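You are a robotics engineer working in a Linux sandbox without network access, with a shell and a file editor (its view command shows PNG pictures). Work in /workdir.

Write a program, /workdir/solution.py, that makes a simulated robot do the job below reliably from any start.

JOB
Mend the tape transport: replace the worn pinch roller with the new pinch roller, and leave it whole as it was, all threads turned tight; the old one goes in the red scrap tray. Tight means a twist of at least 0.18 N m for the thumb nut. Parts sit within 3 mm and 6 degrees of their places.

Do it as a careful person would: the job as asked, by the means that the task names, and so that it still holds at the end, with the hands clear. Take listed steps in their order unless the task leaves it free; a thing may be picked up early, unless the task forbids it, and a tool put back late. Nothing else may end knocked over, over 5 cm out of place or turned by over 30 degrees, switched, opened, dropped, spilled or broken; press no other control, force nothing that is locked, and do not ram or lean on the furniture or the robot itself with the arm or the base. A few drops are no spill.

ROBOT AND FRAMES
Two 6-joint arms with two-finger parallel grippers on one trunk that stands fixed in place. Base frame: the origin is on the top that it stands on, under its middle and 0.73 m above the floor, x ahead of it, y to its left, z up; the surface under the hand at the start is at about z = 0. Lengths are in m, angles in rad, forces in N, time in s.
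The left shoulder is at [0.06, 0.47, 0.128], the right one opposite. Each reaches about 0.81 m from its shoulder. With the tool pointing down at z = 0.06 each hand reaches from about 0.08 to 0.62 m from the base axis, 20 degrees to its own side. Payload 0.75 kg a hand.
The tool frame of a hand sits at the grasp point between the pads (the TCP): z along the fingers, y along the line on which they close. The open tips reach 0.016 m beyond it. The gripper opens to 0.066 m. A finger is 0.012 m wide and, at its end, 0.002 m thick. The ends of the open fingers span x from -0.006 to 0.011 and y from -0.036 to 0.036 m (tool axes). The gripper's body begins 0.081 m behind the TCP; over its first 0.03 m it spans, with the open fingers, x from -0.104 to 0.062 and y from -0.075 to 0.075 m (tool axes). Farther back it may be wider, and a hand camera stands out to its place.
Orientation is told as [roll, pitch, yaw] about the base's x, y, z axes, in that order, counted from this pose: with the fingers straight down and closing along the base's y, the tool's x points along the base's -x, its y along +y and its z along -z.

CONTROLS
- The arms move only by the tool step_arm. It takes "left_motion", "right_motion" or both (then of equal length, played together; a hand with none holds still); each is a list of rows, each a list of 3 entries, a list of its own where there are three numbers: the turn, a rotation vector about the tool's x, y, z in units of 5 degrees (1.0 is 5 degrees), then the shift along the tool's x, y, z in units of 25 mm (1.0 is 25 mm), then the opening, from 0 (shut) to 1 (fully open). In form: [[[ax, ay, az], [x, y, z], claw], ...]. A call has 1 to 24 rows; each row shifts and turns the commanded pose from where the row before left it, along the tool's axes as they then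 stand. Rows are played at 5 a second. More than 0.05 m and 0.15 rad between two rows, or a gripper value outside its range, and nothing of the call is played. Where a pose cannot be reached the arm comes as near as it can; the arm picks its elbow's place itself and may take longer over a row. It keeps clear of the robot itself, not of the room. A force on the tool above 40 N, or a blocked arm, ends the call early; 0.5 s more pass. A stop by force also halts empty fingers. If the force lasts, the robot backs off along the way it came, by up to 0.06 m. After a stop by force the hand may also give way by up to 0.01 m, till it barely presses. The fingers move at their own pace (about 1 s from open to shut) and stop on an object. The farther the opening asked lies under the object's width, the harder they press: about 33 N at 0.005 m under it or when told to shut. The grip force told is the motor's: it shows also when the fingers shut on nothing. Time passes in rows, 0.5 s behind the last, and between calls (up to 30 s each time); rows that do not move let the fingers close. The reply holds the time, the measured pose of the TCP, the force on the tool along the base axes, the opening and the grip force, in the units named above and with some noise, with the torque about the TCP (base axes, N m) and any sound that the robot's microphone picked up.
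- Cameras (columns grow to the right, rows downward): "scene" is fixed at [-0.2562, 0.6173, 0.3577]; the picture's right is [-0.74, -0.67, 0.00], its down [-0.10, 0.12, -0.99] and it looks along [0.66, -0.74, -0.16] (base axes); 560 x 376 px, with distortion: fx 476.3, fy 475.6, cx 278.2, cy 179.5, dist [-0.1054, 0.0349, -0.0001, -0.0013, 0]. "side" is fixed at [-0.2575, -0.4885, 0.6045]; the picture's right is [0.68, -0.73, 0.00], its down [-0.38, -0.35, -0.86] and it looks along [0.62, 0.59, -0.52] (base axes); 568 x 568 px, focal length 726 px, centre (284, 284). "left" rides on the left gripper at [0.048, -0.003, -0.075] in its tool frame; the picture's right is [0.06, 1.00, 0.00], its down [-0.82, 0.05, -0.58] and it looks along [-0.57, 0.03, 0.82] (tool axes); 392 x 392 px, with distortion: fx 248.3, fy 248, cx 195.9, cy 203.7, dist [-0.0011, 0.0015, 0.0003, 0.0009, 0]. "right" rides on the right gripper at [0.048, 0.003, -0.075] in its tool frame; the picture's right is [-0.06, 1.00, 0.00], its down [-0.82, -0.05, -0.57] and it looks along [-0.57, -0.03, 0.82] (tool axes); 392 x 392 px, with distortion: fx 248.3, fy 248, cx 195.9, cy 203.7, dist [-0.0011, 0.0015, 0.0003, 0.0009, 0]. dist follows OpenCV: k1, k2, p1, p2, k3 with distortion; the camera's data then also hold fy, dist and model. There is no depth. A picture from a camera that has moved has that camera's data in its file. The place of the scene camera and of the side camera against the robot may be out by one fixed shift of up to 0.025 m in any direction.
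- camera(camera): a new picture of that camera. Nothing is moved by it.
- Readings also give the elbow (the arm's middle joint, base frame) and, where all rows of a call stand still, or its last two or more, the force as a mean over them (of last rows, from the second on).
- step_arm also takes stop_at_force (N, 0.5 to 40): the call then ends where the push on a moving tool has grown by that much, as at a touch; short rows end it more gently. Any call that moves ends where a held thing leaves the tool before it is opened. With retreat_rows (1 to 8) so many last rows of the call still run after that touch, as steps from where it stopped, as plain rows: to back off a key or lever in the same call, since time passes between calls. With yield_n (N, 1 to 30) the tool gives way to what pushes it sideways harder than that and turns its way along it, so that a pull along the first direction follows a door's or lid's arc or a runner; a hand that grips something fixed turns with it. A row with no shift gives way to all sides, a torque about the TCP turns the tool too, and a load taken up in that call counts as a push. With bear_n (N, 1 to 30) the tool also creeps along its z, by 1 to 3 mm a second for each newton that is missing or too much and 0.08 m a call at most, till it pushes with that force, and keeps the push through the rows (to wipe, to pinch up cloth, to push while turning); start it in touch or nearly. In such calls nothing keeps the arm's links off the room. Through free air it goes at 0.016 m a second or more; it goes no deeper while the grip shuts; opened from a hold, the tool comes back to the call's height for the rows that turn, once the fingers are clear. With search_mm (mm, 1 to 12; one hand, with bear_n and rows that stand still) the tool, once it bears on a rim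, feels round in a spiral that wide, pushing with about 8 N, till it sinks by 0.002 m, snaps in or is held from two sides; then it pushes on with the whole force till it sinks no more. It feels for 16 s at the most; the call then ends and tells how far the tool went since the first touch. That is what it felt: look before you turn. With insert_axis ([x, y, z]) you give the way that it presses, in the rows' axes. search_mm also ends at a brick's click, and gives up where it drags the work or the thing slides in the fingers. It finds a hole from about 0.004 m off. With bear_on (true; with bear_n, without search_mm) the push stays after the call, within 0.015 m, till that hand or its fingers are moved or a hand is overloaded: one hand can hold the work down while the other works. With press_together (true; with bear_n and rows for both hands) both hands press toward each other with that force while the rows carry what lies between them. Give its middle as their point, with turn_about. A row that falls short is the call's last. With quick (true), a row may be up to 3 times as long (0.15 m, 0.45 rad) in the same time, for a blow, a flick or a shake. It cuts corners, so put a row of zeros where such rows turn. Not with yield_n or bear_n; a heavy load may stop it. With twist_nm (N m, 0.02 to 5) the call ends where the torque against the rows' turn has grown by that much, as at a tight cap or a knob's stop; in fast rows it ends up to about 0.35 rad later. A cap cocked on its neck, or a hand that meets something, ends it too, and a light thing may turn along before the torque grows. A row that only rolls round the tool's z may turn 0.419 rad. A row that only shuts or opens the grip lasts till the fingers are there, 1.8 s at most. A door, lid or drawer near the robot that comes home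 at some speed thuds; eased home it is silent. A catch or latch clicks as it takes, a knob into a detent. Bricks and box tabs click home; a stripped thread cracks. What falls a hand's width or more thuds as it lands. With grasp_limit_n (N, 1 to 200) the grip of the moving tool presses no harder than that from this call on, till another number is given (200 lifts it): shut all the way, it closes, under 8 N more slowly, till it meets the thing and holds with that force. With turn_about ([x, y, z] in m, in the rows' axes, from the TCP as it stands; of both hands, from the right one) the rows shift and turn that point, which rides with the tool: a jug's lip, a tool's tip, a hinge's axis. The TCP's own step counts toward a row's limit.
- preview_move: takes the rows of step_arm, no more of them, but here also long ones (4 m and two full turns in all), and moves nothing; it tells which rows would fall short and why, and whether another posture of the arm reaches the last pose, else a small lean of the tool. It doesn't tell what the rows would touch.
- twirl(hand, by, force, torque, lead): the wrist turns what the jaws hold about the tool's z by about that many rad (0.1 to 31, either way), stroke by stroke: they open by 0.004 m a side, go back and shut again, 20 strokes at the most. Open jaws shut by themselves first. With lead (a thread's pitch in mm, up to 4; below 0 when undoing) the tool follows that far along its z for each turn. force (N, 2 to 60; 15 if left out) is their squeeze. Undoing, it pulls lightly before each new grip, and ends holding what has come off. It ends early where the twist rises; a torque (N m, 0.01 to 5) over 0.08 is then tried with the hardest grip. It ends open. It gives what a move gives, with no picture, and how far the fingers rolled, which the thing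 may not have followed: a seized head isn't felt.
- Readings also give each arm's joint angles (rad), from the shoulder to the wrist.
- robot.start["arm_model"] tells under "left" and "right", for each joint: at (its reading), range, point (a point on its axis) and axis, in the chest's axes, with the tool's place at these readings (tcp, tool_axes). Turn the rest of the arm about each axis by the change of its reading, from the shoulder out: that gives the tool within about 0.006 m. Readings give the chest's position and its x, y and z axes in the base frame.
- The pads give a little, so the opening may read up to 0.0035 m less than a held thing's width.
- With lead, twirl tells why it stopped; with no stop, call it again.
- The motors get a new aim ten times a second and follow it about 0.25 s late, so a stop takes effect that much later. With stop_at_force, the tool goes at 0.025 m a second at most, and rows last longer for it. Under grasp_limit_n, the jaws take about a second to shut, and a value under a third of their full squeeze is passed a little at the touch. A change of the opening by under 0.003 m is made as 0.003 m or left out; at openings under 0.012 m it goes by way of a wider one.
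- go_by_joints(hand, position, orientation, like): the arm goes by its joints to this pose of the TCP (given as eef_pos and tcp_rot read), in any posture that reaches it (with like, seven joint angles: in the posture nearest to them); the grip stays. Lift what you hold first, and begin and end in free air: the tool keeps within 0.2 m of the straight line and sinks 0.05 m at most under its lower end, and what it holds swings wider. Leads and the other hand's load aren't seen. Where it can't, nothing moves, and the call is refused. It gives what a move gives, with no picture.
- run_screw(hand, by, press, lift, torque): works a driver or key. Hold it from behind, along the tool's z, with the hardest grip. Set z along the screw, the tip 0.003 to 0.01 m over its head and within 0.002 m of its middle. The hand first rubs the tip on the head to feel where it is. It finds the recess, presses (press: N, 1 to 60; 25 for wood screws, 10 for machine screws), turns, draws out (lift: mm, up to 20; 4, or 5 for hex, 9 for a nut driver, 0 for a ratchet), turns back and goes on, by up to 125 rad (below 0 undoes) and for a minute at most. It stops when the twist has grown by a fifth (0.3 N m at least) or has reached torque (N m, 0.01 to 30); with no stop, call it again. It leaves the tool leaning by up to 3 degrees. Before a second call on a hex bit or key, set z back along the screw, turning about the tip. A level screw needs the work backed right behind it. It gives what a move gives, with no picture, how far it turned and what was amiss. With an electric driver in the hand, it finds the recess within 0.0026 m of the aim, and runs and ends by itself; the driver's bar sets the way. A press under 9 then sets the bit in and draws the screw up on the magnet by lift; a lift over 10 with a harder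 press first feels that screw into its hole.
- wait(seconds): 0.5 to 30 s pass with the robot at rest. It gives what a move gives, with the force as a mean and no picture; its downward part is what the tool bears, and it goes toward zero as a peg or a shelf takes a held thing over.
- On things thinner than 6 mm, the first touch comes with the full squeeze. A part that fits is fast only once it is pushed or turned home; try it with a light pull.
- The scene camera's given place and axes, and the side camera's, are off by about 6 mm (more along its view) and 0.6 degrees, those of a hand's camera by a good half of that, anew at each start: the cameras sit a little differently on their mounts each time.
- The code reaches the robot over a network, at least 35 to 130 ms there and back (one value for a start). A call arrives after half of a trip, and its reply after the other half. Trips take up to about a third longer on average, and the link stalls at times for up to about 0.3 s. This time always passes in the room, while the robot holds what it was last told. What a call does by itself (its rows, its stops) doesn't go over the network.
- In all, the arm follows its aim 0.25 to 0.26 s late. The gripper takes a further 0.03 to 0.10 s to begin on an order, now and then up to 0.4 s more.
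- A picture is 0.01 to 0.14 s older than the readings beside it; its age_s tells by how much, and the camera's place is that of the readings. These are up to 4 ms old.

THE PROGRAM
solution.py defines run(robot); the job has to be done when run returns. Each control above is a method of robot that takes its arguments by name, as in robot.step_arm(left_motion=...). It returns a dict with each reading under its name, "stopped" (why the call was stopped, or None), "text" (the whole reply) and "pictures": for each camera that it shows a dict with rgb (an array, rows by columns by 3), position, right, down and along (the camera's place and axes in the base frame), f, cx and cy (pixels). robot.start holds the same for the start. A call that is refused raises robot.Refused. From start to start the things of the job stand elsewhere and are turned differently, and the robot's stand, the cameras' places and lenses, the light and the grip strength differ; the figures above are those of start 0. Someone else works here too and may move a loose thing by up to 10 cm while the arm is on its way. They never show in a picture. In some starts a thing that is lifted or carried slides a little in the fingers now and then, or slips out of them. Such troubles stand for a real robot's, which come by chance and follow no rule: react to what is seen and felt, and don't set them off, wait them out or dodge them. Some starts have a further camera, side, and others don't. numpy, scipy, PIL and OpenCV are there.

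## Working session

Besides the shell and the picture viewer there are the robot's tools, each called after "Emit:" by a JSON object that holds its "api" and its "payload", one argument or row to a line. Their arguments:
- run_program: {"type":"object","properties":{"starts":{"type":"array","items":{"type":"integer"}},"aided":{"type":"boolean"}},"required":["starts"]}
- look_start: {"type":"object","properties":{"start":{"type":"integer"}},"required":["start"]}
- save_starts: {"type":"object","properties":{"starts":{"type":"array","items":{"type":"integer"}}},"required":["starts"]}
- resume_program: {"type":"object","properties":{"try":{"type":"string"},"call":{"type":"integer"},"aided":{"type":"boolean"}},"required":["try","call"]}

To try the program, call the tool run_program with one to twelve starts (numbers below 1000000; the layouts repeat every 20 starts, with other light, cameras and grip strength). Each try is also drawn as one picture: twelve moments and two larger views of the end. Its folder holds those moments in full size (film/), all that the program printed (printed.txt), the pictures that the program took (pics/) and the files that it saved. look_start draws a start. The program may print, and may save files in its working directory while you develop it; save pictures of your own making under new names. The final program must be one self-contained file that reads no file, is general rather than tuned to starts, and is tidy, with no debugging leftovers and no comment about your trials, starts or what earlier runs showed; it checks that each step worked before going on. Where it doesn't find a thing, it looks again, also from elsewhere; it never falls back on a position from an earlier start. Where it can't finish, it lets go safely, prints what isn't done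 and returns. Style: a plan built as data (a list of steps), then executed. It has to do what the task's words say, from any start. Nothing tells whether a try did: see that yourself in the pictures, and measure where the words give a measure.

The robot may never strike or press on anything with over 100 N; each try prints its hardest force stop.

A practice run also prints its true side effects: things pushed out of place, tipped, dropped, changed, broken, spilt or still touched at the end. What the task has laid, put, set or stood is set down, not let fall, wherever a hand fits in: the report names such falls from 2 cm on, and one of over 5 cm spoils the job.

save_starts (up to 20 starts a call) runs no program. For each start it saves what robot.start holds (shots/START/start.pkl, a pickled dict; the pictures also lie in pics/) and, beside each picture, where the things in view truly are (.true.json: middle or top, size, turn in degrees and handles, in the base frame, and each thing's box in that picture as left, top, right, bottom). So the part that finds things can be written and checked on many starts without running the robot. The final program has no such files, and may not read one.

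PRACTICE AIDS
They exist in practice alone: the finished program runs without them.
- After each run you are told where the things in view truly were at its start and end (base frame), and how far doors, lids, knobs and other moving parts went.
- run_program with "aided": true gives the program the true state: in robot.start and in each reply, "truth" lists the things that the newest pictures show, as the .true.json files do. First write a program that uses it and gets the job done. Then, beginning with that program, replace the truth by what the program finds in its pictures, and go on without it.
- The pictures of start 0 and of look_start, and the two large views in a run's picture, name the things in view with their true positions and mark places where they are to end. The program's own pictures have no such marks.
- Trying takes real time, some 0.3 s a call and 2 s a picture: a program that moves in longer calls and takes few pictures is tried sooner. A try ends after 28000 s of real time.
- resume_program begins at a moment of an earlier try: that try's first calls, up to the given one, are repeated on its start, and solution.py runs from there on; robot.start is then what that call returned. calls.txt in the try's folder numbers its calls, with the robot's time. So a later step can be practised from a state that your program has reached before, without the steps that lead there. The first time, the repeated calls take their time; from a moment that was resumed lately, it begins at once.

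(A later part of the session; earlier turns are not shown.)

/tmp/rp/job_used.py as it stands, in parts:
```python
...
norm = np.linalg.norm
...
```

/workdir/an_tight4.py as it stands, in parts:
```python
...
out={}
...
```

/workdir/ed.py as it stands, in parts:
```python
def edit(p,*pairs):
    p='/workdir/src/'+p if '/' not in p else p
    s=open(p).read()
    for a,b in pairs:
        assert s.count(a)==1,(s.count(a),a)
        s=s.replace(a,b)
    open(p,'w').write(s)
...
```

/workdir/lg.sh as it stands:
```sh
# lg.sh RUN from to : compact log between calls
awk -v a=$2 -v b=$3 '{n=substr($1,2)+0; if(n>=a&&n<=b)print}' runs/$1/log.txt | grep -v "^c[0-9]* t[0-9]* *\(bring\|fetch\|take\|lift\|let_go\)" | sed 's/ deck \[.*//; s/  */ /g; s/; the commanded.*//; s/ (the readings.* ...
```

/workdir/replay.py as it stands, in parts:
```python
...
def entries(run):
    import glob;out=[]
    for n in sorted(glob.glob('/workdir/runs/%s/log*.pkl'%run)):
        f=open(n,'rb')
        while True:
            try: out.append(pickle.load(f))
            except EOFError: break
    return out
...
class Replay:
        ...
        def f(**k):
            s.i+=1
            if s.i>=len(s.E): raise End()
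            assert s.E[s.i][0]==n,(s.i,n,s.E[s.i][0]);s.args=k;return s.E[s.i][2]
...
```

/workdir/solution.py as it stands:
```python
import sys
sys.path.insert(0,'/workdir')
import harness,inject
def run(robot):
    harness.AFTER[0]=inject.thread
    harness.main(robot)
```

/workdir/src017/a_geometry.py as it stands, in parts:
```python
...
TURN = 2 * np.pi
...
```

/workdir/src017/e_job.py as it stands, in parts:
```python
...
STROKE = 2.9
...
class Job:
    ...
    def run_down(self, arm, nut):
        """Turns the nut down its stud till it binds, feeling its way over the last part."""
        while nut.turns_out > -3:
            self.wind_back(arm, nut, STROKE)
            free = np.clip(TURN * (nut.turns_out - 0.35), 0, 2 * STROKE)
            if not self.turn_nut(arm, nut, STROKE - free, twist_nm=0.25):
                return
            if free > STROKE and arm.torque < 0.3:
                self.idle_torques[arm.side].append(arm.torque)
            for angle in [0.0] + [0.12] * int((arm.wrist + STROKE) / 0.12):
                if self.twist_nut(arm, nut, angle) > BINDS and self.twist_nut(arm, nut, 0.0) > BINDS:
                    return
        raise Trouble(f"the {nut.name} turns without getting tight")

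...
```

```bash
cd /workdir; grep -n "THREAD left nut a 0.025" runs/018_start0/log.txt | sed -n 60,68p; cat replay.py | head -30; tail -5 runs/018_start0/calls.txt; ls -la --time-style=full-iso runs/018_start0/ runs/018_start3 | head -40; grep -c '!!' runs/018_start*/log.txt
```

```text
137:c150 t163  THREAD left nut a 0.025 w 9.8 tz 0.47 open 26.4 yaw -105.0 [-90.0] 
138:c151 t164  THREAD left nut a 0.025 w 8.3 tz 0.51 open 26.4 yaw -106.0 [-90.0] 
139:c152 t165  THREAD left nut a 0.025 w 7.0 tz 0.53 open 26.4 yaw -107.0 [-90.0] 
140:c153 t166  THREAD left nut a 0.025 w 5.3 tz 0.46 open 26.6 yaw -108.0 [-90.0] 
141:c154 t167  THREAD left nut a 0.025 w 2.4 tz 0.12 open 26.6 yaw -110.0 [-90.0] 
142:c155 t168  THREAD left nut a 0.025 w 0.9 tz 0.1 open 26.6 yaw -112.0 [-90.0] 
143:c156 t169  THREAD left nut a 0.025 w -0.4 tz 0.14 open 26.6 yaw -113.0 [-90.0] 
144:c157 t170  THREAD left nut a 0.025 w -2.2 tz 0.08 open 26.6 yaw -115.0 [-90.0] 
145:c158 t171  THREAD left nut a 0.025 w -3.5 tz 0.1 open 26.6 yaw -116.0 [-90.0] 
"""feeds a logged run through the code that made it. from replay import *; go(run, state, first, last, call)"""
import sys,os,pickle,importlib.util,numpy as np
def entries(run):
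    import glob;out=[]
    for n in sorted(glob.glob('/workdir/runs/%s/log*.pkl'%run)):
        f=open(n,'rb')
        while True:
            try: out.append(pickle.load(f))
            except EOFError: break
    return out
def use(run):
    spec=importlib.util.spec_from_file_location('job','/workdir/runs/%s/job_used.py'%run);m=importlib.util.module_from_spec(spec);sys.modules['job']=m;spec.loader.exec_module(m);return m
class End(BaseException): pass
class Replay:
    class Refused(Exception): pass
    def __init__(s,run): s.E=entries(run);s.start=s.E[0][2];s.i=0
    def __getattr__(s,n):
        if n.startswith('__'): raise AttributeError(n)
        def f(**k):
            s.i+=1
            if s.i>=len(s.E): raise End()
            assert s.E[s.i][0]==n,(s.i,n,s.E[s.i][0]);s.args=k;return s.E[s.i][2]
        return f
def go(run,*a,**k):
    import harness;os.makedirs('/tmp/rp',exist_ok=True);os.chdir('/tmp/rp')
    try: harness.main(Replay(run),*a,**k)
    except End: pass
    os.chdir('/workdir')
356 370.0 s step_arm
357 371.0 s step_arm
358 371.9 s step_arm
359 373.4 s step_arm
360 375.0 s step_arm
runs/018_start0/:
total 10396
drwxr-xr-x  4 agent agent    4096 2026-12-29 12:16:11.725602048 +0000 .
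drwxr-xr-x 75 agent agent    4096 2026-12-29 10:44:42.337848570 +0000 ..
-rw-r--r--  1 agent agent    7340 1970-01-01 00:00:00.000000000 +0000 calls.txt
drwxr-xr-x  2 agent agent    4096 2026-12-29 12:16:11.685602049 +0000 film
-rw-r--r--  1 agent agent 1260161 1970-01-01 00:00:00.000000000 +0000 film.png
-rw-r--r--  1 agent agent   95077 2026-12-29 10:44:43.917462206 +0000 job_used.py
-rw-r--r--  1 agent agent   25865 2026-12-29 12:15:36.769603617 +0000 log.txt
-rw-r--r--  1 agent agent 9170002 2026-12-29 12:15:40.842689989 +0000 log_00.pkl
drwxr-xr-x  2 agent agent    4096 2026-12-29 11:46:51.166789636 +0000 pics
-rw-r--r--  1 agent agent      16 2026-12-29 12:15:40.845603434 +0000 printed.txt
-rw-r--r--  1 agent agent     138 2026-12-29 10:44:42.345019678 +0000 solution.py
-rw-r--r--  1 agent agent   45453 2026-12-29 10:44:43.938590841 +0000 state_00.pkl

runs/018_start3:
total 10392
drwxr-xr-x  4 agent agent    4096 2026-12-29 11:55:59.257656498 +0000 .
drwxr-xr-x 75 agent agent    4096 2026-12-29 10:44:42.337848570 +0000 ..
-rw-r--r--  1 agent agent    7218 1970-01-01 00:00:00.000000000 +0000 calls.txt
drwxr-xr-x  2 agent agent    4096 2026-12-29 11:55:59.209656500 +0000 film
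-rw-r--r--  1 agent agent 1279261 1970-01-01 00:00:00.000000000 +0000 film.png
-rw-r--r--  1 agent agent   95077 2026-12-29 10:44:43.596599572 +0000 job_used.py
-rw-r--r--  1 agent agent   25978 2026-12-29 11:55:24.289658068 +0000 log.txt
-rw-r--r--  1 agent agent 9142911 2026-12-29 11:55:28.486205274 +0000 log_00.pkl
drwxr-xr-x  2 agent agent    4096 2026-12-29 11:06:48.810904437 +0000 pics
-rw-r--r--  1 agent agent      16 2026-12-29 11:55:28.489657880 +0000 printed.txt
-rw-r--r--  1 agent agent     138 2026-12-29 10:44:41.995931294 +0000 solution.py
-rw-r--r--  1 agent agent   45453 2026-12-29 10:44:43.617890235 +0000 state_00.pkl
runs/018_start0/log.txt:0
runs/018_start3/log.txt:0
```

```bash
cd /workdir; python3 - <<'E'
from replay import entries
E=entries('018_start0')
for c in (152,153,154,155):
    n,a,r=E[c];print(c,r['text'][:900].replace('\n',' | '));print([k for k in r if k not in('text','truth')] if c==152 else '',[ (t['name'],t['centre'],t['yaw'],t['tilt'],t['foot_top_z']) for t in r['truth'] if 'nut' in t['name'] or 'cover' in t['name']])
E
ls -la --time-style=full-iso runs/018_start0/pics | awk '{print $7,$9}' | grep png | cut -c1-8,19- | tr '\n' ' '; echo;  ls -la --time-style=full-iso runs/018_start3/pics | awk '{print $7,$9}' | grep png | cut -c1-8,19- | tr '\n' ' '; grep -h heard runs/01[4-7]*/log.txt | sed 's/^c[0-9]* t[0-9]* *//' | cut -c1-80 | sort | uniq -c | sort -rn | head
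```

```text
152 t: 164.7 | left_eef_pos: [0.3381, 0.1765, 0.1285] | left_tcp_rot: [-0.032, 0.051, -0.662] | left_contact_force: [-2.4, -1.6, 0.5] | left_torque: [-0.28, -0.21, 0.53] | left_gripper_width: 0.0264 | left_grip_force: 32.9 | left_joint angles: [0.794, 0.223, 0.0, 1.616, 0.038, 1.349, 0.124] | left_elbow: [0.147, 0.3809, 0.407] | right_eef_pos: [0.2608, -0.337, 0.2366] | right_tcp_rot: [0.014, 0.046, 0.001] | right_contact_force: [0.0, 0.0, -0.9] | right_torque: [-0.02, -0.06, -0.02] | right_gripper_width: 0.0659 | right_grip_force: 0.0 | right_joint angles: [0.557, -0.37, 0.0, 1.918, 0.037, 1.625, 0.555] | right_elbow: [0.015, -0.4981, 0.4289] | left joints allow a turn about the tool's z of: [3.142, -2.967] | chest position: [-0.0001, 0.0001, 0.1279] | chest axes: [[1.0, 0.0, 0.0], [0.0, 1.0, 0.0], [0.0, 0.0, 1.0]]
['stopped', 't', 'left_eef_pos', 'left_tcp_rot', 'left_contact_force', 'left_torque', 'left_gripper_width', 'left_grip_force', 'left_joint angles', 'left_elbow', 'right_eef_pos', 'right_tcp_rot', 'right_contact_force', 'right_torque', 'right_gripper_width', 'right_grip_force', 'right_joint angles', 'right_elbow', "left joints allow a turn about the tool's z of", 'chest position', 'chest axes', 'pictures'] [('cover spacer', [0.336, 0.172, 0.092], -90.0, 0, [0.085, 0.099]), ('head cover', [0.335, 0.09, 0.105], -90.0, 0, [0.099, 0.111]), ('thumb nut', [0.335, 0.172, 0.118], -107.0, 0, [0.111, 0.125]), ('thumb nut', [0.335, 0.008, 0.118], -90.0, 0, [0.111, 0.125])]
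153 t: 165.6 | left_eef_pos: [0.3382, 0.1765, 0.1284] | left_tcp_rot: [-0.031, 0.049, -0.693] | left_contact_force: [4.3, -7.1, 6.5] | left_torque: [0.13, 0.35, 0.46] | left_gripper_width: 0.0266 | left_grip_force: 32.8 | left_joint angles: [0.794, 0.222, 0.0, 1.618, 0.038, 1.349, 0.093] | left_elbow: [0.1469, 0.3812, 0.408] | right_eef_pos: [0.2608, -0.337, 0.2366] | right_tcp_rot: [0.014, 0.046, 0.001] | right_contact_force: [0.4, -0.8, 0.7] | right_torque: [0.0, 0.0, 0.02] | right_gripper_width: 0.0659 | right_grip_force: 0.0 | right_joint angles: [0.557, -0.37, 0.0, 1.918, 0.037, 1.625, 0.555] | right_elbow: [0.015, -0.4981, 0.4289] | left joints allow a turn about the tool's z of: [2.967, -2.967] | chest position: [-0.0001, 0.0001, 0.1279] | chest axes: [[1.0, 0.0, 0.0001], [0.0, 1.0, 0.0], [-0.0001, 0.0, 1.0]]
 [('cover spacer', [0.336, 0.172, 0.092], -90.0, 0, [0.085, 0.099]), ('head cover', [0.335, 0.09, 0.105], -90.0, 0, [0.099, 0.111]), ('thumb nut', [0.335, 0.172, 0.118], -108.0, 0, [0.111, 0.125]), ('thumb nut', [0.335, 0.008, 0.118], -90.0, 0, [0.111, 0.125])]
154 t: 166.6 | left_eef_pos: [0.3381, 0.1764, 0.1284] | left_tcp_rot: [-0.035, 0.047, -0.742] | left_contact_force: [-1.7, 0.5, -0.6] | left_torque: [-0.06, -0.37, 0.12] | left_gripper_width: 0.0266 | left_grip_force: 31.9 | left_joint angles: [0.794, 0.223, 0.0, 1.618, 0.038, 1.349, 0.044] | left_elbow: [0.147, 0.3809, 0.4071] | right_eef_pos: [0.2608, -0.337, 0.2366] | right_tcp_rot: [0.014, 0.046, 0.001] | right_contact_force: [0.3, -0.6, -1.4] | right_torque: [0.0, -0.03, 0.0] | right_gripper_width: 0.0659 | right_grip_force: 0.1 | right_joint angles: [0.557, -0.37, 0.0, 1.918, 0.037, 1.625, 0.555] | right_elbow: [0.015, -0.4981, 0.4289] | left joints allow a turn about the tool's z of: [2.967, -2.967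] | chest position: [-0.0001, 0.0001, 0.1279] | chest axes: [[1.0, 0.0, 0.0], [0.0, 1.0, 0.0], [0.0, 0.0, 1.0]]
 [('cover spacer', [0.336, 0.172, 0.092], -90.0, 0, [0.085, 0.099]), ('head cover', [0.335, 0.09, 0.105], -90.0, 0, [0.099, 0.111]), ('thumb nut', [0.335, 0.172, 0.118], -110.0, 0, [0.111, 0.125]), ('thumb nut', [0.335, 0.008, 0.118], -90.0, 0, [0.111, 0.125])]
155 t: 167.6 | left_eef_pos: [0.338, 0.1763, 0.1284] | left_tcp_rot: [-0.035, 0.047, -0.77] | left_contact_force: [-1.5, -1.3, 0.7] | left_torque: [-0.05, -0.31, 0.1] | left_gripper_width: 0.0266 | left_grip_force: 33.0 | left_joint angles: [0.794, 0.223, 0.0, 1.618, 0.037, 1.349, 0.016] | left_elbow: [0.147, 0.3809, 0.4071] | right_eef_pos: [0.2608, -0.337, 0.2366] | right_tcp_rot: [0.014, 0.046, 0.001] | right_contact_force: [0.8, -0.1, -0.1] | right_torque: [0.01, 0.0, -0.02] | right_gripper_width: 0.0659 | right_grip_force: 0.0 | right_joint angles: [0.557, -0.37, 0.0, 1.918, 0.037, 1.625, 0.555] | right_elbow: [0.015, -0.4981, 0.4289] | left joints allow a turn about the tool's z of: [2.967, -2.967] | chest position: [-0.0001, 0.0001, 0.1279] | chest axes: [[1.0, 0.0, 0.0], [0.0, 1.0, 0.0], [0.0, 0.0, 1.0]]
 [('cover spacer', [0.336, 0.172, 0.092], -90.0, 0, [0.085, 0.099]), ('head cover', [0.335, 0.09, 0.105], -90.0, 0, [0.099, 0.111]), ('thumb nut', [0.335, 0.172, 0.118], -112.0, 0, [0.111, 0.125]), ('thumb nut', [0.335, 0.008, 0.118], -90.0, 0, [0.111, 0.125])]
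00:00:00 000_left.png 00:00:00 000_right.png 00:00:00 000_scene.png 00:00:00 000_side.png 00:00:00 001_left.png 00:00:00 005_right.png 00:00:00 008_right.png 00:00:00 012_left.png 00:00:00 014_left.png 00:00:00 017_left.png 00:00:00 020_left.png 00:00:00 027_left.png 00:00:00 267_left.png 00:00:00 270_left.png 00:00:00 280_left.png 
00:00:00 000_left.png 00:00:00 000_right.png 00:00:00 000_scene.png 00:00:00 000_side.png 00:00:00 001_left.png 00:00:00 005_right.png 00:00:00 008_right.png 00:00:00 012_left.png 00:00:00 014_left.png 00:00:00 017_left.png 00:00:00 020_left.png 00:00:00 025_left.png 00:00:00 160_left.png 00:00:00 163_left.png 00:00:00 168_left.png      34 !! heard: pop
     31 !! heard: snap
     18 !! heard: thud
      1 !! heard: thud stopped in row 8 (left hand): the held thing left the tool; the c
```

```bash
cd /workdir; cat an_tight4.py; cat > an_tight5.py <<'E'
import sys,re,numpy as np
from replay import entries
run=sys.argv[1];k=int(sys.argv[2]);E=entries(run);L=open('runs/%s/log.txt'%run).read().split('\n')
cs={int(l.split()[4]):int(l.split()[0][1:]) for l in L if '=== STEP' in l};c0,c1=cs[k],cs[k+2]
side=1 if k==23 else -1;tot=0;last=None;lr=None;out=[]
for c in range(c0,c1):
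    n,a,r=E[c]
    if n=='camera': continue
    h='left' if 'left_motion' in a else 'right';T=r['truth'];p=np.array(r[h+'_eef_pos'])
    t=min([t for t in T if t['name']=='thumb nut'],key=lambda t:np.linalg.norm(np.array(t['centre'])-p))
    if t['centre'][2]>.128 or t['centre'][2]<.1: last=None;continue
    roll=np.degrees(r[h+'_joint angles'][6]);w=r[h+'_gripper_width']
    if last is not None:
        d=t['yaw']-last;e=(roll-lr) if w<.03 else 0;d+=360*round((e-d)/360);tot+=d
    last=t['yaw'];lr=roll
    if w<.03: out.append('%d@%.0f(%d,z%d,t%d)%s'%(round(r[h+'_torque'][2]*100),-tot-2160,t['yaw'],round(t['centre'][2]*1e3),t['tilt'],'S' if r['stopped'] else ''))
    elif out and out[-1]!='|': out.append('|')
print(run,k,' '.join(out))
E
for a in "017_start65 21" "017_start67 21" "015_start26 20" "017_start65 23" "017_start61 21"; do python3 an_tight5.py $a; echo; done
```

```text
import sys,re,glob,pickle,numpy as np
from replay import entries
out={}
for f in sorted(glob.glob('runs/%s*/log.txt'%sys.argv[1])):
    run=f.split('/')[1];L=open(f).read().split('\n')
    st=[(int(l.split()[0][1:]),l) for l in L if '=== STEP' in l]
    if not any('clear_hands' in l for _,l in st): continue
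    E=entries(run)
    for i,(a,l) in enumerate(st):
        if 'start_nut' in l: b=st[i+2][0]
        elif 'unscrew' in l: b=st[i+1][0]
        else: continue
        Y=[t for t in E[0][2]['truth'] if t['name']=='tape transport'][0]['centre'][1]+(.082 if 'left' in l else -.082);S=[]
        for c in range(a,b):
            n,k,r=E[c]
            if n!='step_arm': continue
            h='left' if 'left_motion' in k else 'right'
            t=[t for t in r['truth'] if t['name']=='thumb nut' and abs(t['centre'][1]-Y)<.01 and t['centre'][2]>.1 and abs(t['centre'][0]-.335)<.01]
            cv=[t for t in r['truth'] if t['name']=='head cover']
            if t: S.append((c,len(k[h+'_motion']),t[0]['yaw'],r[h+'_torque'][2],r[h+'_gripper_width'],r[h+'_grip_force'],r[h+'_joint angles'][6],5*sum(x[0][2] for x in k[h+'_motion']),t[0]['foot_top_z'][0],t[0]['foot_top_z'][1],t[0]['centre'][2],t[0]['tilt'],r[h+'_eef_pos'][2],*(cv[0]['foot_top_z'] if cv else (0,0))))
        out[run[4:],l.split()[-3],l.split()[-2]]=np.array(S)
pickle.dump(out,open('data/nut_%s.pkl'%sys.argv[1],'wb'))
017_start65 21 3@-2160(-103,z124,t0) | 5@-1830(-73,z123,t0) | 9@-1496(-47,z122,t0) 1@-1497(-46,z122,t0) 2@-1496(-47,z122,t0) -2@-1496(-47,z122,t0) | 6@-1163(-20,z121,t0) 3@-1162(-21,z121,t0) | 7@-831(8,z120,t0) 7@-830(7,z120,t0) | 5@-499(36,z119,t0) 1@-498(35,z119,t0) | 5@-169(66,z118,t0) 5@-168(65,z118,t0) | 24@-70(-33,z118,t0) 26@-70(-33,z118,t0) 22@-70(-33,z118,t0) | -3@-69(-34,z118,t0) 2@-68(-35,z118,t0) 3@-66(-37,z118,t0) 4@-65(-38,z118,t0) 6@-64(-39,z118,t0) 4@-62(-41,z118,t0) 2@-61(-42,z118,t0) 6@-60(-43,z118,t0) 3@-58(-45,z118,t0) 9@-57(-46,z118,t0) 3@-55(-48,z118,t0) 6@-54(-49,z118,t0) 6@-52(-51,z118,t0) 7@-51(-52,z118,t0) 5@-50(-53,z118,t0) 2@-48(-55,z118,t0) 5@-46(-57,z118,t0) 4@-45(-58,z118,t0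) 4@-44(-59,z118,t0) | -14@-46(-57,z118,t0) -11@-46(-57,z118,t0) 4@-40(-63,z118,t0) 7@-33(-70,z118,t0) 8@-27(-76,z118,t0) 9@-20(-83,z118,t0) 8@-13(-90,z118,t0) 10@-6(-97,z118,t0) 13@1(-104,z118,t0) 17@7(-110,z118,t0) 10@14(-117,z118,t0) 7@21(-124,z118,t0) 12@28(-131,z118,t0) 11@35(-138,z118,t0) 14@41(-144,z118,t0) 9@48(-151,z118,t0) 10@55(-158,z118,t0) 10@61(-164,z118,t0) 14@68(-171,z118,t0) 14@75(-178,z118,t0) 12@81(176,z118,t0) 12@87(170,z118,t0) 11@94(163,z118,t0) 10@101(156,z118,t0) 15@107(150,z118,t0) 19@114(143,z118,t0) 15@114(143,z118,t0) 16@121(136,z118,t0) 18@128(129,z118,t0) 15@135(122,z118,t0) 21@141(116,z118,t0) 9@142(115,z118,t0) 24@148(109,z118,t0) 12@148(109,z118,t0) 18@155(102,z118,t0) 23@161(96,z117,t0) 14@162(95,z117,t0) 17@168(89,z117,t0) 23@175(82,z117,t0) 15@175(82,z117,t0) 27@181(76,z117,t0) 17@182(75,z117,t0) 27@188(69,z117,t0) 13@189(68,z117,t0) 22@195(62,z117,t0) 17@195(62,z117,t0) 24@202(55,z117,t0) 16@202(55,z117,t0) 28@208(49,z117,t0) 16@209(48,z117,t0) 29@215(42,z117,t0) 18@215(42,z117,t0) 33@221(36,z117,t0) 32@222(35,z117,t0) | 0@221(36,z118,t0) 34@221(36,z118,t0) 48@221(36,z118,t0) 48@221(36,z118,t0) |

017_start67 21 1@-2160(-75,z128,t1) 0@-2160(-75,z124,t0) | 7@-1828(-47,z123,t0) | 6@-1496(-19,z122,t0) -7@-1496(-19,z122,t0) -8@-1496(-19,z122,t0) -5@-1496(-19,z122,t0) | 5@-1160(5,z121,t0) 10@-1160(5,z121,t0) | 12@-912(117,z120,t0) 7@-912(117,z120,t0) | 10@-584(149,z119,t0) 13@-583(148,z119,t0) | 8@-253(178,z119,t0) 5@-253(178,z119,t0) | 5@-157(82,z118,t0) 7@-156(81,z118,t0) 7@-150(75,z118,t0) 4@-143(68,z118,t0) 7@-136(61,z118,t0) 4@-129(54,z118,t0) 6@-122(47,z118,t0) 9@-116(41,z118,t0) 10@-109(34,z118,t0) 6@-102(27,z118,t0) 8@-95(20,z118,t0) 14@-89(14,z118,t0) 6@-82(7,z118,t0) 10@-75(0,z118,t0) 2@-68(-7,z118,t0) 10@-62(-13,z118,t0) 6@-55(-20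,z118,t0) 11@-48(-27,z118,t0) 9@-41(-34,z118,t0) 9@-34(-41,z118,t0) 8@-27(-48,z118,t0) 13@-21(-54,z118,t0) 8@-14(-61,z118,t0) 10@-7(-68,z118,t0) 19@0(-75,z118,t0) 26@6(-81,z118,t0) 23@6(-81,z118,t0) | 2@6(-81,z118,t0) 14@7(-82,z118,t0) 15@9(-84,z118,t0) 13@10(-85,z118,t0) 15@12(-87,z118,t0) 18@13(-88,z118,t0) 8@14(-89,z118,t0) 8@16(-91,z118,t0) 13@17(-92,z118,t0) 13@19(-94,z118,t0) 15@20(-95,z118,t0) 10@21(-96,z118,t0) 13@23(-98,z118,t0) 14@24(-99,z118,t0) 10@26(-101,z118,t0) 12@27(-102,z118,t0) 10@28(-103,z118,t0) 6@30(-105,z118,t0) 14@31(-106,z118,t0) | 9@31(-106,z118,t0) 6@31(-106,z118,t0) 25@31(-106,z118,t0) 26@31(-106,z118,t0) | 7@31(-106,z118,t0) 24@31(-106,z118,t0) 18@31(-106,z118,t0) 15@31(-106,z118,t0) 11@31(-106,z118,t0) 8@31(-106,z118,t0) 9@31(-106,z118,t0) 13@31(-106,z118,t0) 23@31(-106,z118,t0) 24@31(-106,z118,t0) 40@31(-106,z118,t0) 38@32(-107,z118,t0) 40@32(-107,z118,t0) |

015_start26 20 -6@-2160(-61,z124,t0) | 7@-1829(-32,z123,t0) | 3@-1499(-2,z122,t0) -4@-1499(-2,z122,t0) -9@-1499(-2,z122,t0) -5@-1499(-2,z122,t0) | 4@-1169(28,z122,t0) 5@-1169(28,z121,t0) | 1@-839(58,z120,t0) 4@-838(57,z120,t0) | 4@-509(88,z119,t0) 7@-509(88,z119,t0) | 4@-180(119,z118,t0) 14@-179(118,z118,t0) | 8@-81(20,z118,t0) 10@-80(19,z118,t0) 14@-73(12,z118,t0) 17@-67(6,z118,t0) 16@-67(6,z118,t0) 21@-60(-1,z118,t0) 18@-60(-1,z118,t0) | 1@-59(-2,z118,t0) 4@-58(-3,z118,t0) 6@-56(-5,z118,t0) 7@-55(-6,z118,t0) 9@-54(-7,z118,t0) 10@-52(-9,z118,t0) 7@-51(-10,z118,t0) 8@-49(-12,z118,t0) 5@-48(-13,z118,t0) 4@-47(-14,z118,t0) 7@-45(-16,z118,t0) 10@-44(-17,z118,t0) 6@-42(-19,z118,t0) 7@-41(-20,z118,t0) 13@-39(-22,z118,t0) 4@-38(-23,z118,t0) 4@-36(-25,z118,t0) 6@-35(-26,z118,t0) 7@-34(-27,z118,t0) | -5@-34(-27,z118,t0) -4@-34(-27,z118,t0) 10@-28(-33,z118,t0) 6@-21(-40,z118,t0) 6@-14(-47,z118,t0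) 10@-7(-54,z118,t0) 12@-1(-60,z118,t0) 10@6(-67,z118,t0) 14@13(-74,z118,t0) 12@20(-81,z118,t0) 8@27(-88,z118,t0) 11@34(-95,z118,t0) 14@41(-102,z118,t0) 14@47(-108,z118,t0) 10@54(-115,z118,t0) 18@61(-122,z118,t0) 17@61(-122,z118,t0) | 4@61(-122,z118,t0) 41@62(-123,z118,t0) 49@62(-123,z118,t0) 53@62(-123,z118,t0) |

017_start65 23 -3@-2160(-89,z124,t0) | 5@-1825(-64,z123,t0) | 5@-1493(-36,z122,t0) -4@-1493(-36,z122,t0) 4@-1493(-36,z122,t0) 5@-1493(-36,z122,t0) | -1@-1162(-7,z121,t0) 2@-1162(-7,z121,t0) | -2@-832(23,z120,t0) 5@-831(22,z120,t0) | -2@-501(52,z119,t0) 3@-501(52,z119,t0) | 2@-170(81,z118,t0) 3@-169(80,z118,t0) | 6@-75(-14,z118,t0) 8@-75(-14,z118,t0) 9@-68(-21,z118,t0) 10@-61(-28,z118,t0) 10@-54(-35,z118,t0) 10@-48(-41,z118,t0) 9@-40(-49,z118,t0) 7@-34(-55,z118,t0) 9@-27(-62,z118,t0) 12@-20(-69,z118,t0) 11@-14(-75,z118,t0) 6@-7(-82,z118,t0) 13@0(-89,z118,t0) 17@6(-95,z118,t0) 10@6(-95,z118,t0) 32@11(-100,z118,t0) 28@11(-100,z118,t0) | -4@11(-100,z118,t0) 12@11(-100,z118,t0) 33@12(-101,z118,t0) 27@13(-102,z118,t0) 21@13(-102,z118,t0) 31@14(-103,z118,t0) 39@15(-104,z118,t0) |

017_start61 21 1@-2160(-76,z125,t0) | 2@-1829(-47,z123,t0) | 4@-1497(-19,z122,t0) -2@-1497(-19,z122,t0) -8@-1497(-19,z122,t0) -4@-1497(-19,z122,t0) | 5@-1165(9,z121,t0) 13@-1165(9,z121,t0) | 0@-830(34,z120,t0) 8@-830(34,z120,t0) | 5@-498(62,z119,t0) 8@-497(61,z119,t0) | 1@-166(90,z118,t0) 6@-165(89,z118,t0) | 5@-71(-5,z118,t0) 6@-70(-6,z118,t0) 6@-63(-13,z118,t0) 6@-57(-19,z118,t0) 4@-50(-26,z118,t0) 8@-43(-33,z118,t0) 8@-36(-40,z118,t0) 10@-29(-47,z118,t0) 7@-22(-54,z118,t0) 6@-15(-61,z118,t0) 10@-9(-67,z118,t0) 16@-2(-74,z118,t0) 24@4(-80,z118,t0) 15@5(-81,z118,t0) 32@10(-86,z118,t0) 13@10(-86,z118,t0) 31@15(-91,z118,t0) 24@15(-91,z118,t0) | 4@15(-91,z118,t0) 34@15(-91,z118,t0) 33@15(-91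,z118,t0) 32@16(-92,z118,t0) |
```

```bash
cd /workdir
python3 - <<'E'
from ed import edit
edit('src/e_job.py',('''            for angle in [0.0] + [0.12] * int((arm.wrist + STROKE) / 0.12):
''','''            room = min(arm.wrist + STROKE, max(TURN * nut.turns_out, 0.65))
            for angle in [0.0] + [0.12] * int(room / 0.12):
'''),('''"""Turns the nut down its stud till it binds, feeling its way over the last part."""''','''"""Turns the nut down its stud till it binds, feeling its way over the last part in short strokes."""'''))
E
sh build.sh; export OMP_NUM_THREADS=1; (timeout 500 python3 sim.py 0 2>&1 | tail -4) & (timeout 500 python3 sim.py 11 2>&1 | tail -4); wait; cat src/d_world.py
```

```text
   sim t=864 left left nut fall -0.0 mm off pin 0.1 [0.335 0.272 0.111]
24 tighten left nut True t 105 calls 55 pics 8 cpu 3
25 clear_hands True t 4 calls 1 pics 0 cpu 0
870.5000000000354 515 156 {'left nut': np.float64(-0.019029376337789266), 'right nut': np.float64(-0.018591699894906125)} {'right nut': np.float64(0.34478009728596254), 'left nut': np.float64(0.36416437751915504)} True
   sim t=901 left left nut fall -0.0 mm off pin 0.2 [0.335 0.172 0.111]
24 tighten left nut True t 107 calls 57 pics 9 cpu 3
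25 clear_hands True t 4 calls 1 pics 0 cpu 0
907.0000000000407 534 164 {'left nut': np.float64(-0.01912848774115412), 'right nut': np.float64(-0.01802849953667476)} {'right nut': np.float64(0.3350381181601352), 'left nut': np.float64(0.37315716212125866)} True
# ---------------------------------------------------------------- the things

BOARD_TOP, DECK_TOP, STUD_TOP, POST_STEP, POST_TOP, TRAY_FLOOR = 0.009, 0.045, 0.122, 0.065, 0.071, 0.004
STUDS = {"left": (0.0, 0.082), "right": (0.0, -0.082)}
POST = (-0.014, -0.028)
ROLLER_HEIGHT = 0.0163
WIDE = (20, 12, 7, 4, 3)
SIGHT = -0.47


class Part(Body):
    """A part that slides onto upright pins of the deck.

    `seat` is its place there, `entries` the heights at which it meets the pins and their steps,
    `width` what the grip reads on it, and `tips` how high above its underside the fingertips take it.
    The fingers open to its `span` to pass it. It is `gauged` once it has been seen in their grip, and
    `fallen` from a fall till it is taken up again.
    """

    def __init__(self, name, shapes, tint, seat, entries, width, tips=0.003):
        super().__init__(name, shapes, tint)
        self.seat, self.entries, self.width, self.tips = level(*seat), entries, width, tips
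        self.holes = np.array([(0, 0, 0)] if self.round else [(*stud, 0) for stud in STUDS.values()])
        self.span, self.turns_out = min(FULL_OPENING, width + 0.013), 0.0
        self.gauged = self.fallen = False

    def lying(self, quarters, yaw=0.0):
        """Its pose on a floor at the origin, tipped over by so many quarter turns."""
        height = (self.centre[2], self.radius, self.height - self.centre[2])[abs(quarters)]
        return level(0, 0, height, yaw) @ pitched(quarters * np.pi / 2) @ pose(-self.centre)

    def attitudes(self):
        """The poses in which it may be found on a floor. A plain ring is the same either way up."""
        if self.untouched or not self.astray:
            return [self.lying(0)]
        if len(self.shapes) == 1:
            return [self.lying(0)] + [self.lying(1, yaw) for yaw in AROUND[AROUND < 0]]
        return [self.lying(0), self.lying(2)] + [self.lying(1, yaw) for yaw in AROUND]


def make_deck():
    shapes = [Box(0, 0, 0.1493, 0.239, 0.011, 0.0447, 0.006),
              Box(0.015, 0.030, 0.016, 0.058, DECK_TOP, 0.060, drawn=False),
              Disc(0.009, POST[1], 0.003, DECK_TOP, 0.072, drawn=False),
              Disc(*POST, 0.004, DECK_TOP, POST_STEP, drawn=False),
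              Disc(*POST, 0.0025, POST_STEP, POST_TOP, drawn=False)]
    for side in (-1, 1):
        shapes += [Disc(0.0527, side * 0.085, 0.0181, DECK_TOP, 0.0505),
                   Disc(0.0527, side * 0.085, 0.004, 0.0505, 0.063, drawn=False),
                   Disc(0.065, side * 0.110, 0.0032, DECK_TOP, 0.046),
                   Disc(-0.065, side * 0.110, 0.0032, DECK_TOP, 0.046)]
    for stud in STUDS.values():
        shapes += [Disc(*stud, 0.0107, DECK_TOP, 0.052),
                   Disc(*stud, 0.007, 0.052, 0.076, drawn=False),
                   Disc(*stud, 0.011, 0.076, 0.081),
                   Disc(*stud, 0.003, 0.081, STUD_TOP)]
    return Body("tape transport", shapes)


def make_tray():
    walls = [Box(side * 0.039, 0, 0.003, 0.081, 0, 0.021, drawn=False) for side in (-1, 1)]
    walls += [Box(0, side * 0.039, 0.081, 0.003, 0, 0.021, drawn=False) for side in (-1, 1)]
    floor = Box(0, 0, 0.08, 0.08, 0, TRAY_FLOOR, drawn=False)
    return Body("scrap tray", [floor, Rim(0, 0, 0.082, 0.082, 0.001, 0.0215, 0.004)] + walls, (0.88, 0.17, -0.2))


def make_parts():
    def holes(top):
        return [Disc(*stud, 0.0038, top - 0.001, top) for stud in STUDS.values()]

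    cover = [Box(0, 0, 0.0557, 0.2075, 0, 0.0124)] + holes(0.0124)
    shield = [Box(0, 0, 0.0514, 0.2, 0, 0.0043), Box(0, 0, 0.0074, 0.0695, 0.0043, 0.0147, 0.01)] + holes(0.0043)
    cap = [Disc(0, 0, 0.012, 0, 0.0093, (0.0027,)), Disc(0, 0, 0.0105, 0.0093, 0.011)]
    roller = [Disc(0, 0, 0.017, 0, ROLLER_HEIGHT, (0.0087,))]
    nut = [Disc(0, 0, 0.01365, 0.0044, 0.0144, (0.0031,)), Disc(0, 0, 0.007, 0, 0.0044, (0.0031,))]
    spacer = [Disc(0, 0, 0.0091, 0, 0.0142, (0.0036,))]
    parts = [Part("cover", cover, (-0.1, 0.21, 1.0), (0, 0, 0.099), [STUD_TOP], 0.055),
             Part("shield", shield, (0.33, -0.27, 0.3), (0, 0, 0.081), [STUD_TOP], 0.0074, 0.0065),
             Part("cap", cap, (-0.07, 0.12, 1.0), (*POST, POST_STEP), [POST_TOP], 0.023, 0.0025),
             Part("worn roller", roller, (0.07, 0.0, 0.5), (*POST, 0.048), [POST_TOP, POST_STEP], 0.0328),
             Part("new roller", roller, (-0.08, 0.24, -0.65), (*POST, 0.048), [POST_TOP, POST_STEP], 0.0325)]
    for side, stud in STUDS.items():
        parts += [Part(f"{side} nut", nut, (0.22, -0.65, 0.6), (*stud, 0.111), [STUD_TOP], 0.0269),
                  Part(f"{side} spacer", spacer, (-0.79, 0.95, 0.0), (*stud, 0.085), [STUD_TOP], 0.0168)]
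    return {part.name: part for part in parts}


class World:
    """What is believed about the arms and the things, kept up to date from the pictures.

    `doubt` is the covariance of the left arm's errors, the right arm's, and the poses of board and deck.
    `phantoms` are places where a lost part seemed to lie but was not seen from a second side.
    """

    BLOCKS = {"left": slice(0, 24), "right": slice(24, 48)}
    REMAINDERS = {"left": slice(18, 24), "right": slice(42, 48)}
    FIXED, DECK = slice(48, 60), slice(54, 60)

    def __init__(self, arms):
        self.arms, self.last_seen, self.phantoms = arms, {}, []
        self.board = Body("board", [Box(0, 0, 0.32, 0.66, 0, BOARD_TOP, 0.012)])
        self.deck, self.tray, self.parts = make_deck(), make_tray(), make_parts()
        for part in self.parts.values():
            if part.name != "new roller":
                part.carrier, part.local = self.deck, part.seat
        robot = [Disc(0, 0, 0.058, 0, 0.09), Disc(0, 0, 0.04, 0.09, 0.5)]
        for arm in arms.values():
            robot += [Disc(*arm.pivots[0, :2], 0.11, 0, 0.08), Disc(*arm.pivots[0, :2], 0.075, 0.08, 0.2)]
        self.fixtures = [Body("table and robot", [Box(0, 0, 3, 3, -0.1, 0), *robot]),
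                         Body("leaflet", [Box(0.28, 0, 0.21, 0.44, 0, 0.27)])]
        self.fixtures[1].carrier = self.board
        self.doubt = block_diag(*[arm.first_doubt() for arm in arms.values()], np.zeros((12, 12)))

    def bodies(self, but=None):
        things = [thing for thing in (self.tray, *self.parts.values()) if thing.carrier is not None]
        return [self.board, self.deck] + [thing for thing in things if not thing.astray and thing is not but]

    def held_by(self, arm):
        return next((part for part in self.parts.values() if part.carrier is arm), None)

    def loosen(self, block, doubt):
        self.doubt[block, block] += doubt

    def shake_deck(self, shift):
        """Allows for the deck having slid about this far on the board."""
        self.loosen(self.DECK, spread((shift, shift, 0), (0, 0, 8 * shift)))

    # the camera against board and deck

    def forget_remainder(self, arm):
        """The arm's local error fades as it moves away from where it last looked."""
        gone = norm(difference(arm.frame, self.last_seen.get(arm.side, arm.frame)) * np.repeat([1, 0.1], 3))
        keep, fade = 0.9 * np.exp(-gone / 0.1), np.ones(60)
        fade[self.REMAINDERS[arm.side]] = keep
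        arm.errors[18:] *= keep
        self.doubt *= np.outer(fade, fade)
        self.loosen(self.REMAINDERS[arm.side], (1 - keep ** 2) * WANDER)
        self.last_seen[arm.side] = arm.frame

    def slope(self, arm):
        slope = np.zeros((18, 60))
        slope[:6, self.BLOCKS[arm.side]], slope[6:, self.FIXED] = arm.camera_slope(), np.eye(12)
        return slope

    def fit_scene(self, view, arm, tries, reaches=WIDE[1:]):
        """Fits camera, board and deck together."""
        whole = [self.deck] + [part for part in self.parts.values() if part.carrier is self.deck and part.untouched]
        others = [body for body in self.bodies()[1:] if body not in whole]
        slope = self.slope(arm)
        return view.search([[self.board], whole], others, slope @ self.doubt @ slope.T, tries, reaches)

    @staticmethod
    def misses_deck(fit):
        on_deck = fit.hits[fit.owners == 2]
        return len(on_deck) >= 30 and on_deck.mean() <= 0.6

    def convincing(self, fit):
        return fit.hits.sum() >= 20 and fit.support > 0.6 and not self.misses_deck(fit)

    def learn(self, view, arm, fit):
        slope = self.slope(arm)
        before = slope @ self.doubt @ slope.T
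        gain = self.doubt @ slope.T @ inv(before)
        self.doubt = self.doubt - gain @ (before - fit.covariance) @ gain.T
        self.doubt = (self.doubt + self.doubt.T) / 2
        for _ in range(3):
            now = arm.frame @ arm.mount, self.board.frame, self.deck.frame
            change = gain @ np.concatenate([difference(*pair) for pair in zip(fit.frames, now)])
            for side, block in self.BLOCKS.items():
                self.arms[side].errors += change[block]
            for body, shift in zip((self.board, self.deck), change[self.FIXED].reshape(2, 6)):
                body.put(nudged(body.frame, shift))
        view.camera = arm.frame @ arm.mount

    def look(self, arm):
        """Takes a picture and learns from it. The view is `puzzling` if the deck is not where it should be."""
        self.forget_remainder(arm)
        self.shake_deck(0.0002)
        view = arm.picture()
        fit = self.fit_scene(view, arm, 1 if arm.acquainted else 20)
        if not self.convincing(fit) and len(fit.hits) >= 30:
            doubt = self.doubt.copy()
            self.shake_deck(0.006)
            self.loosen(self.REMAINDERS[arm.side], 9 * WANDER)
            wider = self.fit_scene(view, arm, 20, WIDE)
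            if self.convincing(wider):
                fit = wider
            else:
                self.doubt = doubt
        view.puzzling = self.misses_deck(fit)
        if self.convincing(fit):
            self.learn(view, arm, fit)
            arm.acquainted = True
        points = carry(self.board.frame, self.board.top_points((0.3, 0.5, 0.7, 0.9)))
        colour = view.colour(points, self.bodies()[1:])
        arm.board_colour = view.board_colour = arm.board_colour if colour is None else colour
        return view

    def find_deck(self, view, arm, with_board):
        """Searches a whole picture for the deck, alone or in the middle of its board. Returns whether it is there."""
        movers, faces = [self.deck], [(self.deck.face, DECK_TOP)]
        if with_board:
            cover = self.parts["cover"]
            movers.append(self.board)
            faces += [(self.board.face, BOARD_TOP), (cover.face, cover.seat[2, 3] + cover.height)]
            together = np.kron(np.ones((2, 2)), spread((0.015, 0.015, 0.001), (0.002, 0.002, 0.06)))
            apart = block_diag(STILL, spread((0.001, 0.001, 1e-4), (0.001, 0.001, 0.005)))
            self.doubt[self.FIXED, self.FIXED] = together + apart
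        else:
            self.shake_deck(0.006)
        known, fits = self.deck.frame, []
        for x, y, yaw in view.sweep(faces, (0.35, 0), 0.5, np.radians(np.arange(-60, 61, 5)), 0.004, 1.5)[:6]:
            for body in movers:
                body.put(level(x, y, known[2, 3], yaw))
            fits.append((self.fit_scene(view, arm, 4, WIDE), self.deck.frame))
        fit, frame = max(fits, key=lambda pair: pair[0].merit, default=(None, None))
        found = fit is not None and fit.support > 0.7 and fit.hits[fit.owners == 2].sum() >= 100
        for body in movers:
            body.put(frame if found else known)
        if found:
            self.learn(view, arm, fit)
        return found

    # single things

    def floors(self, thing):
        """The bodies that the thing could lie on, with the heights of their tops over the table."""
        flat = [body for body in self.bodies(thing) if not body.round and body.carrier not in self.arms.values()]
        return [(body, (inv(self.board.frame) @ body.frame)[2, 3] + body.shapes[0].top) for body in flat]

    def floor_under(self, thing, point):
        """Height over the table of what the thing would lie on at this point."""
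        def is_over(body):
            return np.all(np.abs(carry(inv(body.frame), point)[:2]) < body.shapes[0].high[:2])

        return max([top for body, top in self.floors(thing) if is_over(body)], default=0.0)

    def is_on_pins(self, thing, frame):
        if thing is self.tray:
            return False
        local = inv(self.deck.frame @ thing.seat) @ frame
        return local[2, 2] > 0.95 and np.abs(carry(local, thing.holes) - thing.holes)[:, :2].max() < 0.003

    def seat_doubt(self, part):
        turns = (0.01, 0.01, 0.001) if part.round else (0.04, 0.01, 0.006)
        return spread((0.0006, 0.0006, 0.005), turns, self.deck.frame)

    def guesses(self, view, thing, centre, span, floor, perch):
        """Poses at which the picture's edges suggest the thing, this far above a floor of that height."""
        height = self.board.frame[2, 3] + floor + perch
        if not thing.round:
            yaws = yaw_of(thing.frame) + np.radians(np.arange(-90, 90, 5))
            places = view.sweep([(thing.face, height + thing.face.top)], centre, span, yaws, 0.003, 1.0)
            return [level(x, y, height, yaw) for x, y, yaw in places]
        steps = np.arange(0.02 - span, span, 0.04)
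        corners = np.array([(x, y, 0) for x in (-0.02, 0.02) for y in (-0.02, 0.02)])
        tiles = [np.array([centre[0] + x, centre[1] + y, height]) for x in steps for y in steps]
        tiles = [tile for tile in tiles if view.shows(view.project(tile + corners)).any()
                 and any(abs(self.floor_under(thing, point) - floor) < 0.002 for point in tile + corners)]
        attitudes = thing.attitudes()[:1 if perch else None]
        return view.scan(thing, [pose(tile) @ attitude for tile in tiles for attitude in attitudes], 0.021)

    def ways_to_lie(self, thing, frame, floor):
        """The poses, each with its doubt, in which a thing seen like this can rest at that level."""
        centre, ways = carry(frame, thing.centre), []
        turns = (0.06, 0.06, 0.1) if tilt_of(frame) > 1 else (0.004, 0.004, 0.001 if thing.round else 0.08)
        if abs(self.floor_under(thing, centre) - floor) < 0.002:
            ways.append((frame, spread((0.004, 0.004, 0.0006), turns)))
        place = carry(inv(self.board.frame), centre)[:2]
        beyond = np.abs(place) - self.board.face.high[:2]
        if thing.round and tilt_of(frame) < 0.1 and floor == BOARD_TOP and -0.008 < beyond.max() < thing.radius:
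            outward = self.board.frame[:3, :2] @ (np.sign(place) * (beyond == beyond.max()))
            hinge, lean = np.cross((0, 0, 1), outward), np.arcsin(min(0.8, BOARD_TOP / (1.3 * thing.radius)))
            leaning = nudged(frame @ pose(thing.centre), np.r_[0, 0, -0.002, hinge * lean]) @ pose(-thing.centre)
            ways.append((leaning, spread((0.004, 0.004, 0.0015), 0.1 * np.abs(hinge) + (0.03, 0.03, 0.001))))
        return ways

    def could_be(self, view, thing, frame):
        """Whether there is room for the thing at this pose, and the colour there is the thing's."""
        others = self.bodies(thing)
        inside = carry(frame, thing.top_points((0, 0.3, 0.6)) * (1, 1, 0) + thing.centre)
        if any(body.distance(inside).min() < -0.001 for body in others[2 * self.is_on_pins(thing, frame):]):
            return False
        if thing.astray and any(norm(inside[0] - phantom) < 0.008 for phantom in self.phantoms):
            return False
        points = thing.top_points((0.7, 0.85))
        colour = view.colour(carry(frame, points if frame[2, 2] > 0.7 else points * (1, 1, 0) + thing.centre), others)
        if colour is None or view.board_colour is None:
            return colour is not None
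        ratio = np.log((colour + 3) / (view.board_colour + 3))
        miss = min(norm(ratio[[0, 2]] - ratio[1] - depth * np.array(thing.tint[:2])) for depth in (1, 1.5, 2))
        return miss < 0.55 and ratio[1] < thing.tint[2]

    def plausible(self, view, thing, fits, support):
        """The poses of those fits that show the thing, best first."""
        fits = sorted((fit for fit in fits if fit.shows(support)), key=lambda fit: -fit.merit)
        return [fit.frames[1] for fit in fits if self.could_be(view, thing, fit.frames[1])]

    def adopt(self, thing, frames):
        """Takes over the first of these poses. Returns whether there is one."""
        if frames:
            thing.put(frames[0], self.deck if self.is_on_pins(thing, frames[0]) else self.board)
        return bool(frames)

    def refit(self, view, thing):
        """Looks for a loose thing just where it is thought to lie."""
        lean = 0.03 if tilt_of(inv(self.board.frame) @ thing.frame) > 0.1 else 0.003
        swing = 0.001 if thing.round and tilt_of(thing.frame) < 1 else 0.05
        doubt = spread((0.004, 0.004, 0.0005), (lean, lean, swing))
        fit = view.locate(thing, self.bodies(thing), doubt, 2)
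        if fit.shows(0.75):
            return self.adopt(thing, fit.frames[1:])
        fit = view.locate(thing, self.bodies(thing), doubt, 12)
        unmoved = norm(difference(fit.frames[1], thing.frame)[:3]) < 0.0015
        return self.adopt(thing, self.plausible(view, thing, [fit], 0.45 if unmoved else 0.58))

    def try_at(self, view, thing, frame, doubt, tries):
        """A fit of the thing that begins at this pose."""
        known = thing.local
        thing.put(frame, thing.carrier)
        fit, thing.local = view.locate(thing, self.bodies(thing), doubt, tries), known
        return fit

    def sightings(self, view, thing, centre, span, support=0.72):
        """Poses at which the picture shows a loose thing, within the span of a point of the base frame."""
        fallen, tries = thing.astray and not thing.untouched, 3 if thing.round else 10
        levels, fits, askew = {(0.0, 0.0), (BOARD_TOP, 0.0)}, [], []
        if thing.name == "cap":
            levels |= {(floor, ROLLER_HEIGHT) for floor, _ in levels}
        if not thing.untouched:
            levels |= {(round(top, 3), 0.0) for _, top in self.floors(thing)}
            fits.append(self.try_at(view, thing, self.deck.frame @ thing.seat, self.seat_doubt(thing), tries))
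        for floor, perch in sorted(levels):
            guesses = self.guesses(view, thing, centre, span, floor, perch)[:150]
            ways = (way for guess in guesses for way in self.ways_to_lie(thing, guess, floor))
            ways = list(islice((way for way in ways if self.could_be(view, thing, way[0])), 12 if fallen else 6))
            fits += [self.try_at(view, thing, *way, tries) for way in ways]
            askew += [(frame, doubt + spread(0.003 if thing.round else 0.012, 0.15)) for frame, doubt in ways[:2]]
        if fallen and max(fits, key=lambda fit: fit.merit).support < 0.88:
            fits += [self.try_at(view, thing, *way, tries) for way in askew]
        return self.plausible(view, thing, fits, support)

    def find(self, view, thing, centre, span):
        return self.adopt(thing, self.sightings(view, thing, centre, span))

    def agree(self, views, thing):
        """Takes over the pose near a sighting that the views show best together, if at least two of them show it."""
        centre, trials = carry(thing.frame, thing.centre), []
        frames = [frame for view in views for frame in self.sightings(view, thing, centre, 0.04, 0.6)[:6]]
        for frame in [thing.frame] + frames:
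            fits = [self.try_at(view, thing, frame, spread(0.001, 0.015), 1) for view in views]
            if sum(fit.shows(0.62) for fit in fits) >= 2 and np.concatenate([fit.hits for fit in fits]).mean() > 0.7:
                trials.append((sum(fit.merit for fit in fits), frame))
        return self.adopt(thing, [frame for _, frame in sorted(trials, key=lambda pair: -pair[0])])

    def refit_held(self, view, arm, part):
        """Measures how the part sits in the fingers. Returns whether it was seen there.

        A small part's depth is seen poorly, so it is measured anew only when the part has shifted in the picture.
        """
        if part.round and part.gauged:
            across_sight = spread((0.001, 0.0003, 0.0001), 0.002, arm.frame @ pitched(SIGHT))
            fit = view.locate(part, self.bodies(part), across_sight)
            if fit.support > 0.7 and norm(difference(fit.frames[1], part.frame)[:3]) < 0.0008:
                part.put(pose(fit.frames[1][:3, 3], part.frame[:3, :3]), arm)
                return True
        for slide, swing, tries, support in ((0.0015, 0.01 if part.round else 0.03, 2, 0.8), (0.005, 0.2, 40, 0.6)):
            doubt = spread((slide, 0.0003, slide), (0.004, swing, 0.001 if part.round else 0.006), arm.frame)
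            fit = view.locate(part, self.bodies(part), doubt, tries)
            if fit.support > support and fit.hits.sum() >= 14:
                part.put(fit.frames[1], arm)
                part.gauged = True
                return True
        return False

    def gap_to_seat(self, view, part):
        """How far above its seat a part on the pins is seen, or None where it is not seen."""
        part.carrier, part.local = self.deck, part.seat
        fit = view.locate(part, self.bodies(part), self.seat_doubt(part), 12)
        if fit.support < 0.58 or fit.hits.sum() < 14:
            return None
        return carry(inv(part.frame) @ fit.frames[1], part.holes)[:, 2].max()
```

View /workdir/start0/pics/000_side.png

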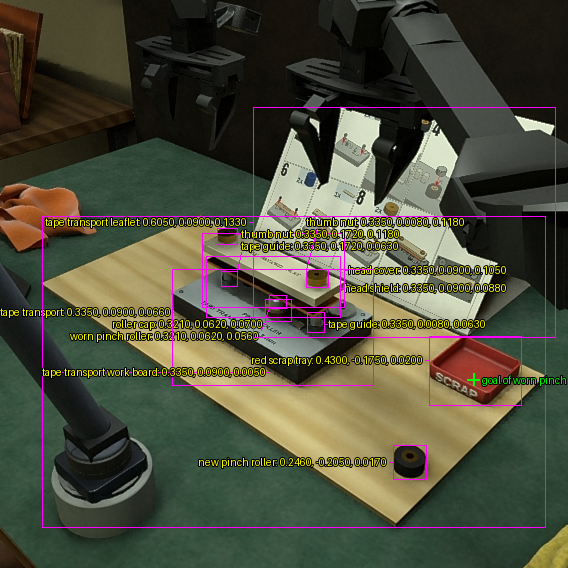

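```bash
cd /workdir; cp job.py solution.py; rm -rf src019; cp -r src src019; grep -n "import\|open(" solution.py; awk 'length>120' solution.py | wc -l; sed -n 1,22p solution.py
```

```text
7:from itertools import chain, islice, product
9:import cv2
10:import numpy as np
11:from scipy.linalg import block_diag
12:from scipy.ndimage import maximum_filter
13:from scipy.signal import fftconvolve
14:from scipy.spatial.transform import Rotation
0
"""Replaces the pinch roller of a tape transport, guided by the two hand cameras.

The transport, its parts and the board are models of boxes and discs, fitted to the edges in the
pictures. The same fits correct the arms' readings. The job itself is the list PLAN at the end.
"""

from itertools import chain, islice, product

import cv2
import numpy as np
from scipy.linalg import block_diag
from scipy.ndimage import maximum_filter
from scipy.signal import fftconvolve
from scipy.spatial.transform import Rotation


class Trouble(Exception):
    """A step did not work."""


# ---------------------------------------------------------------- poses
```

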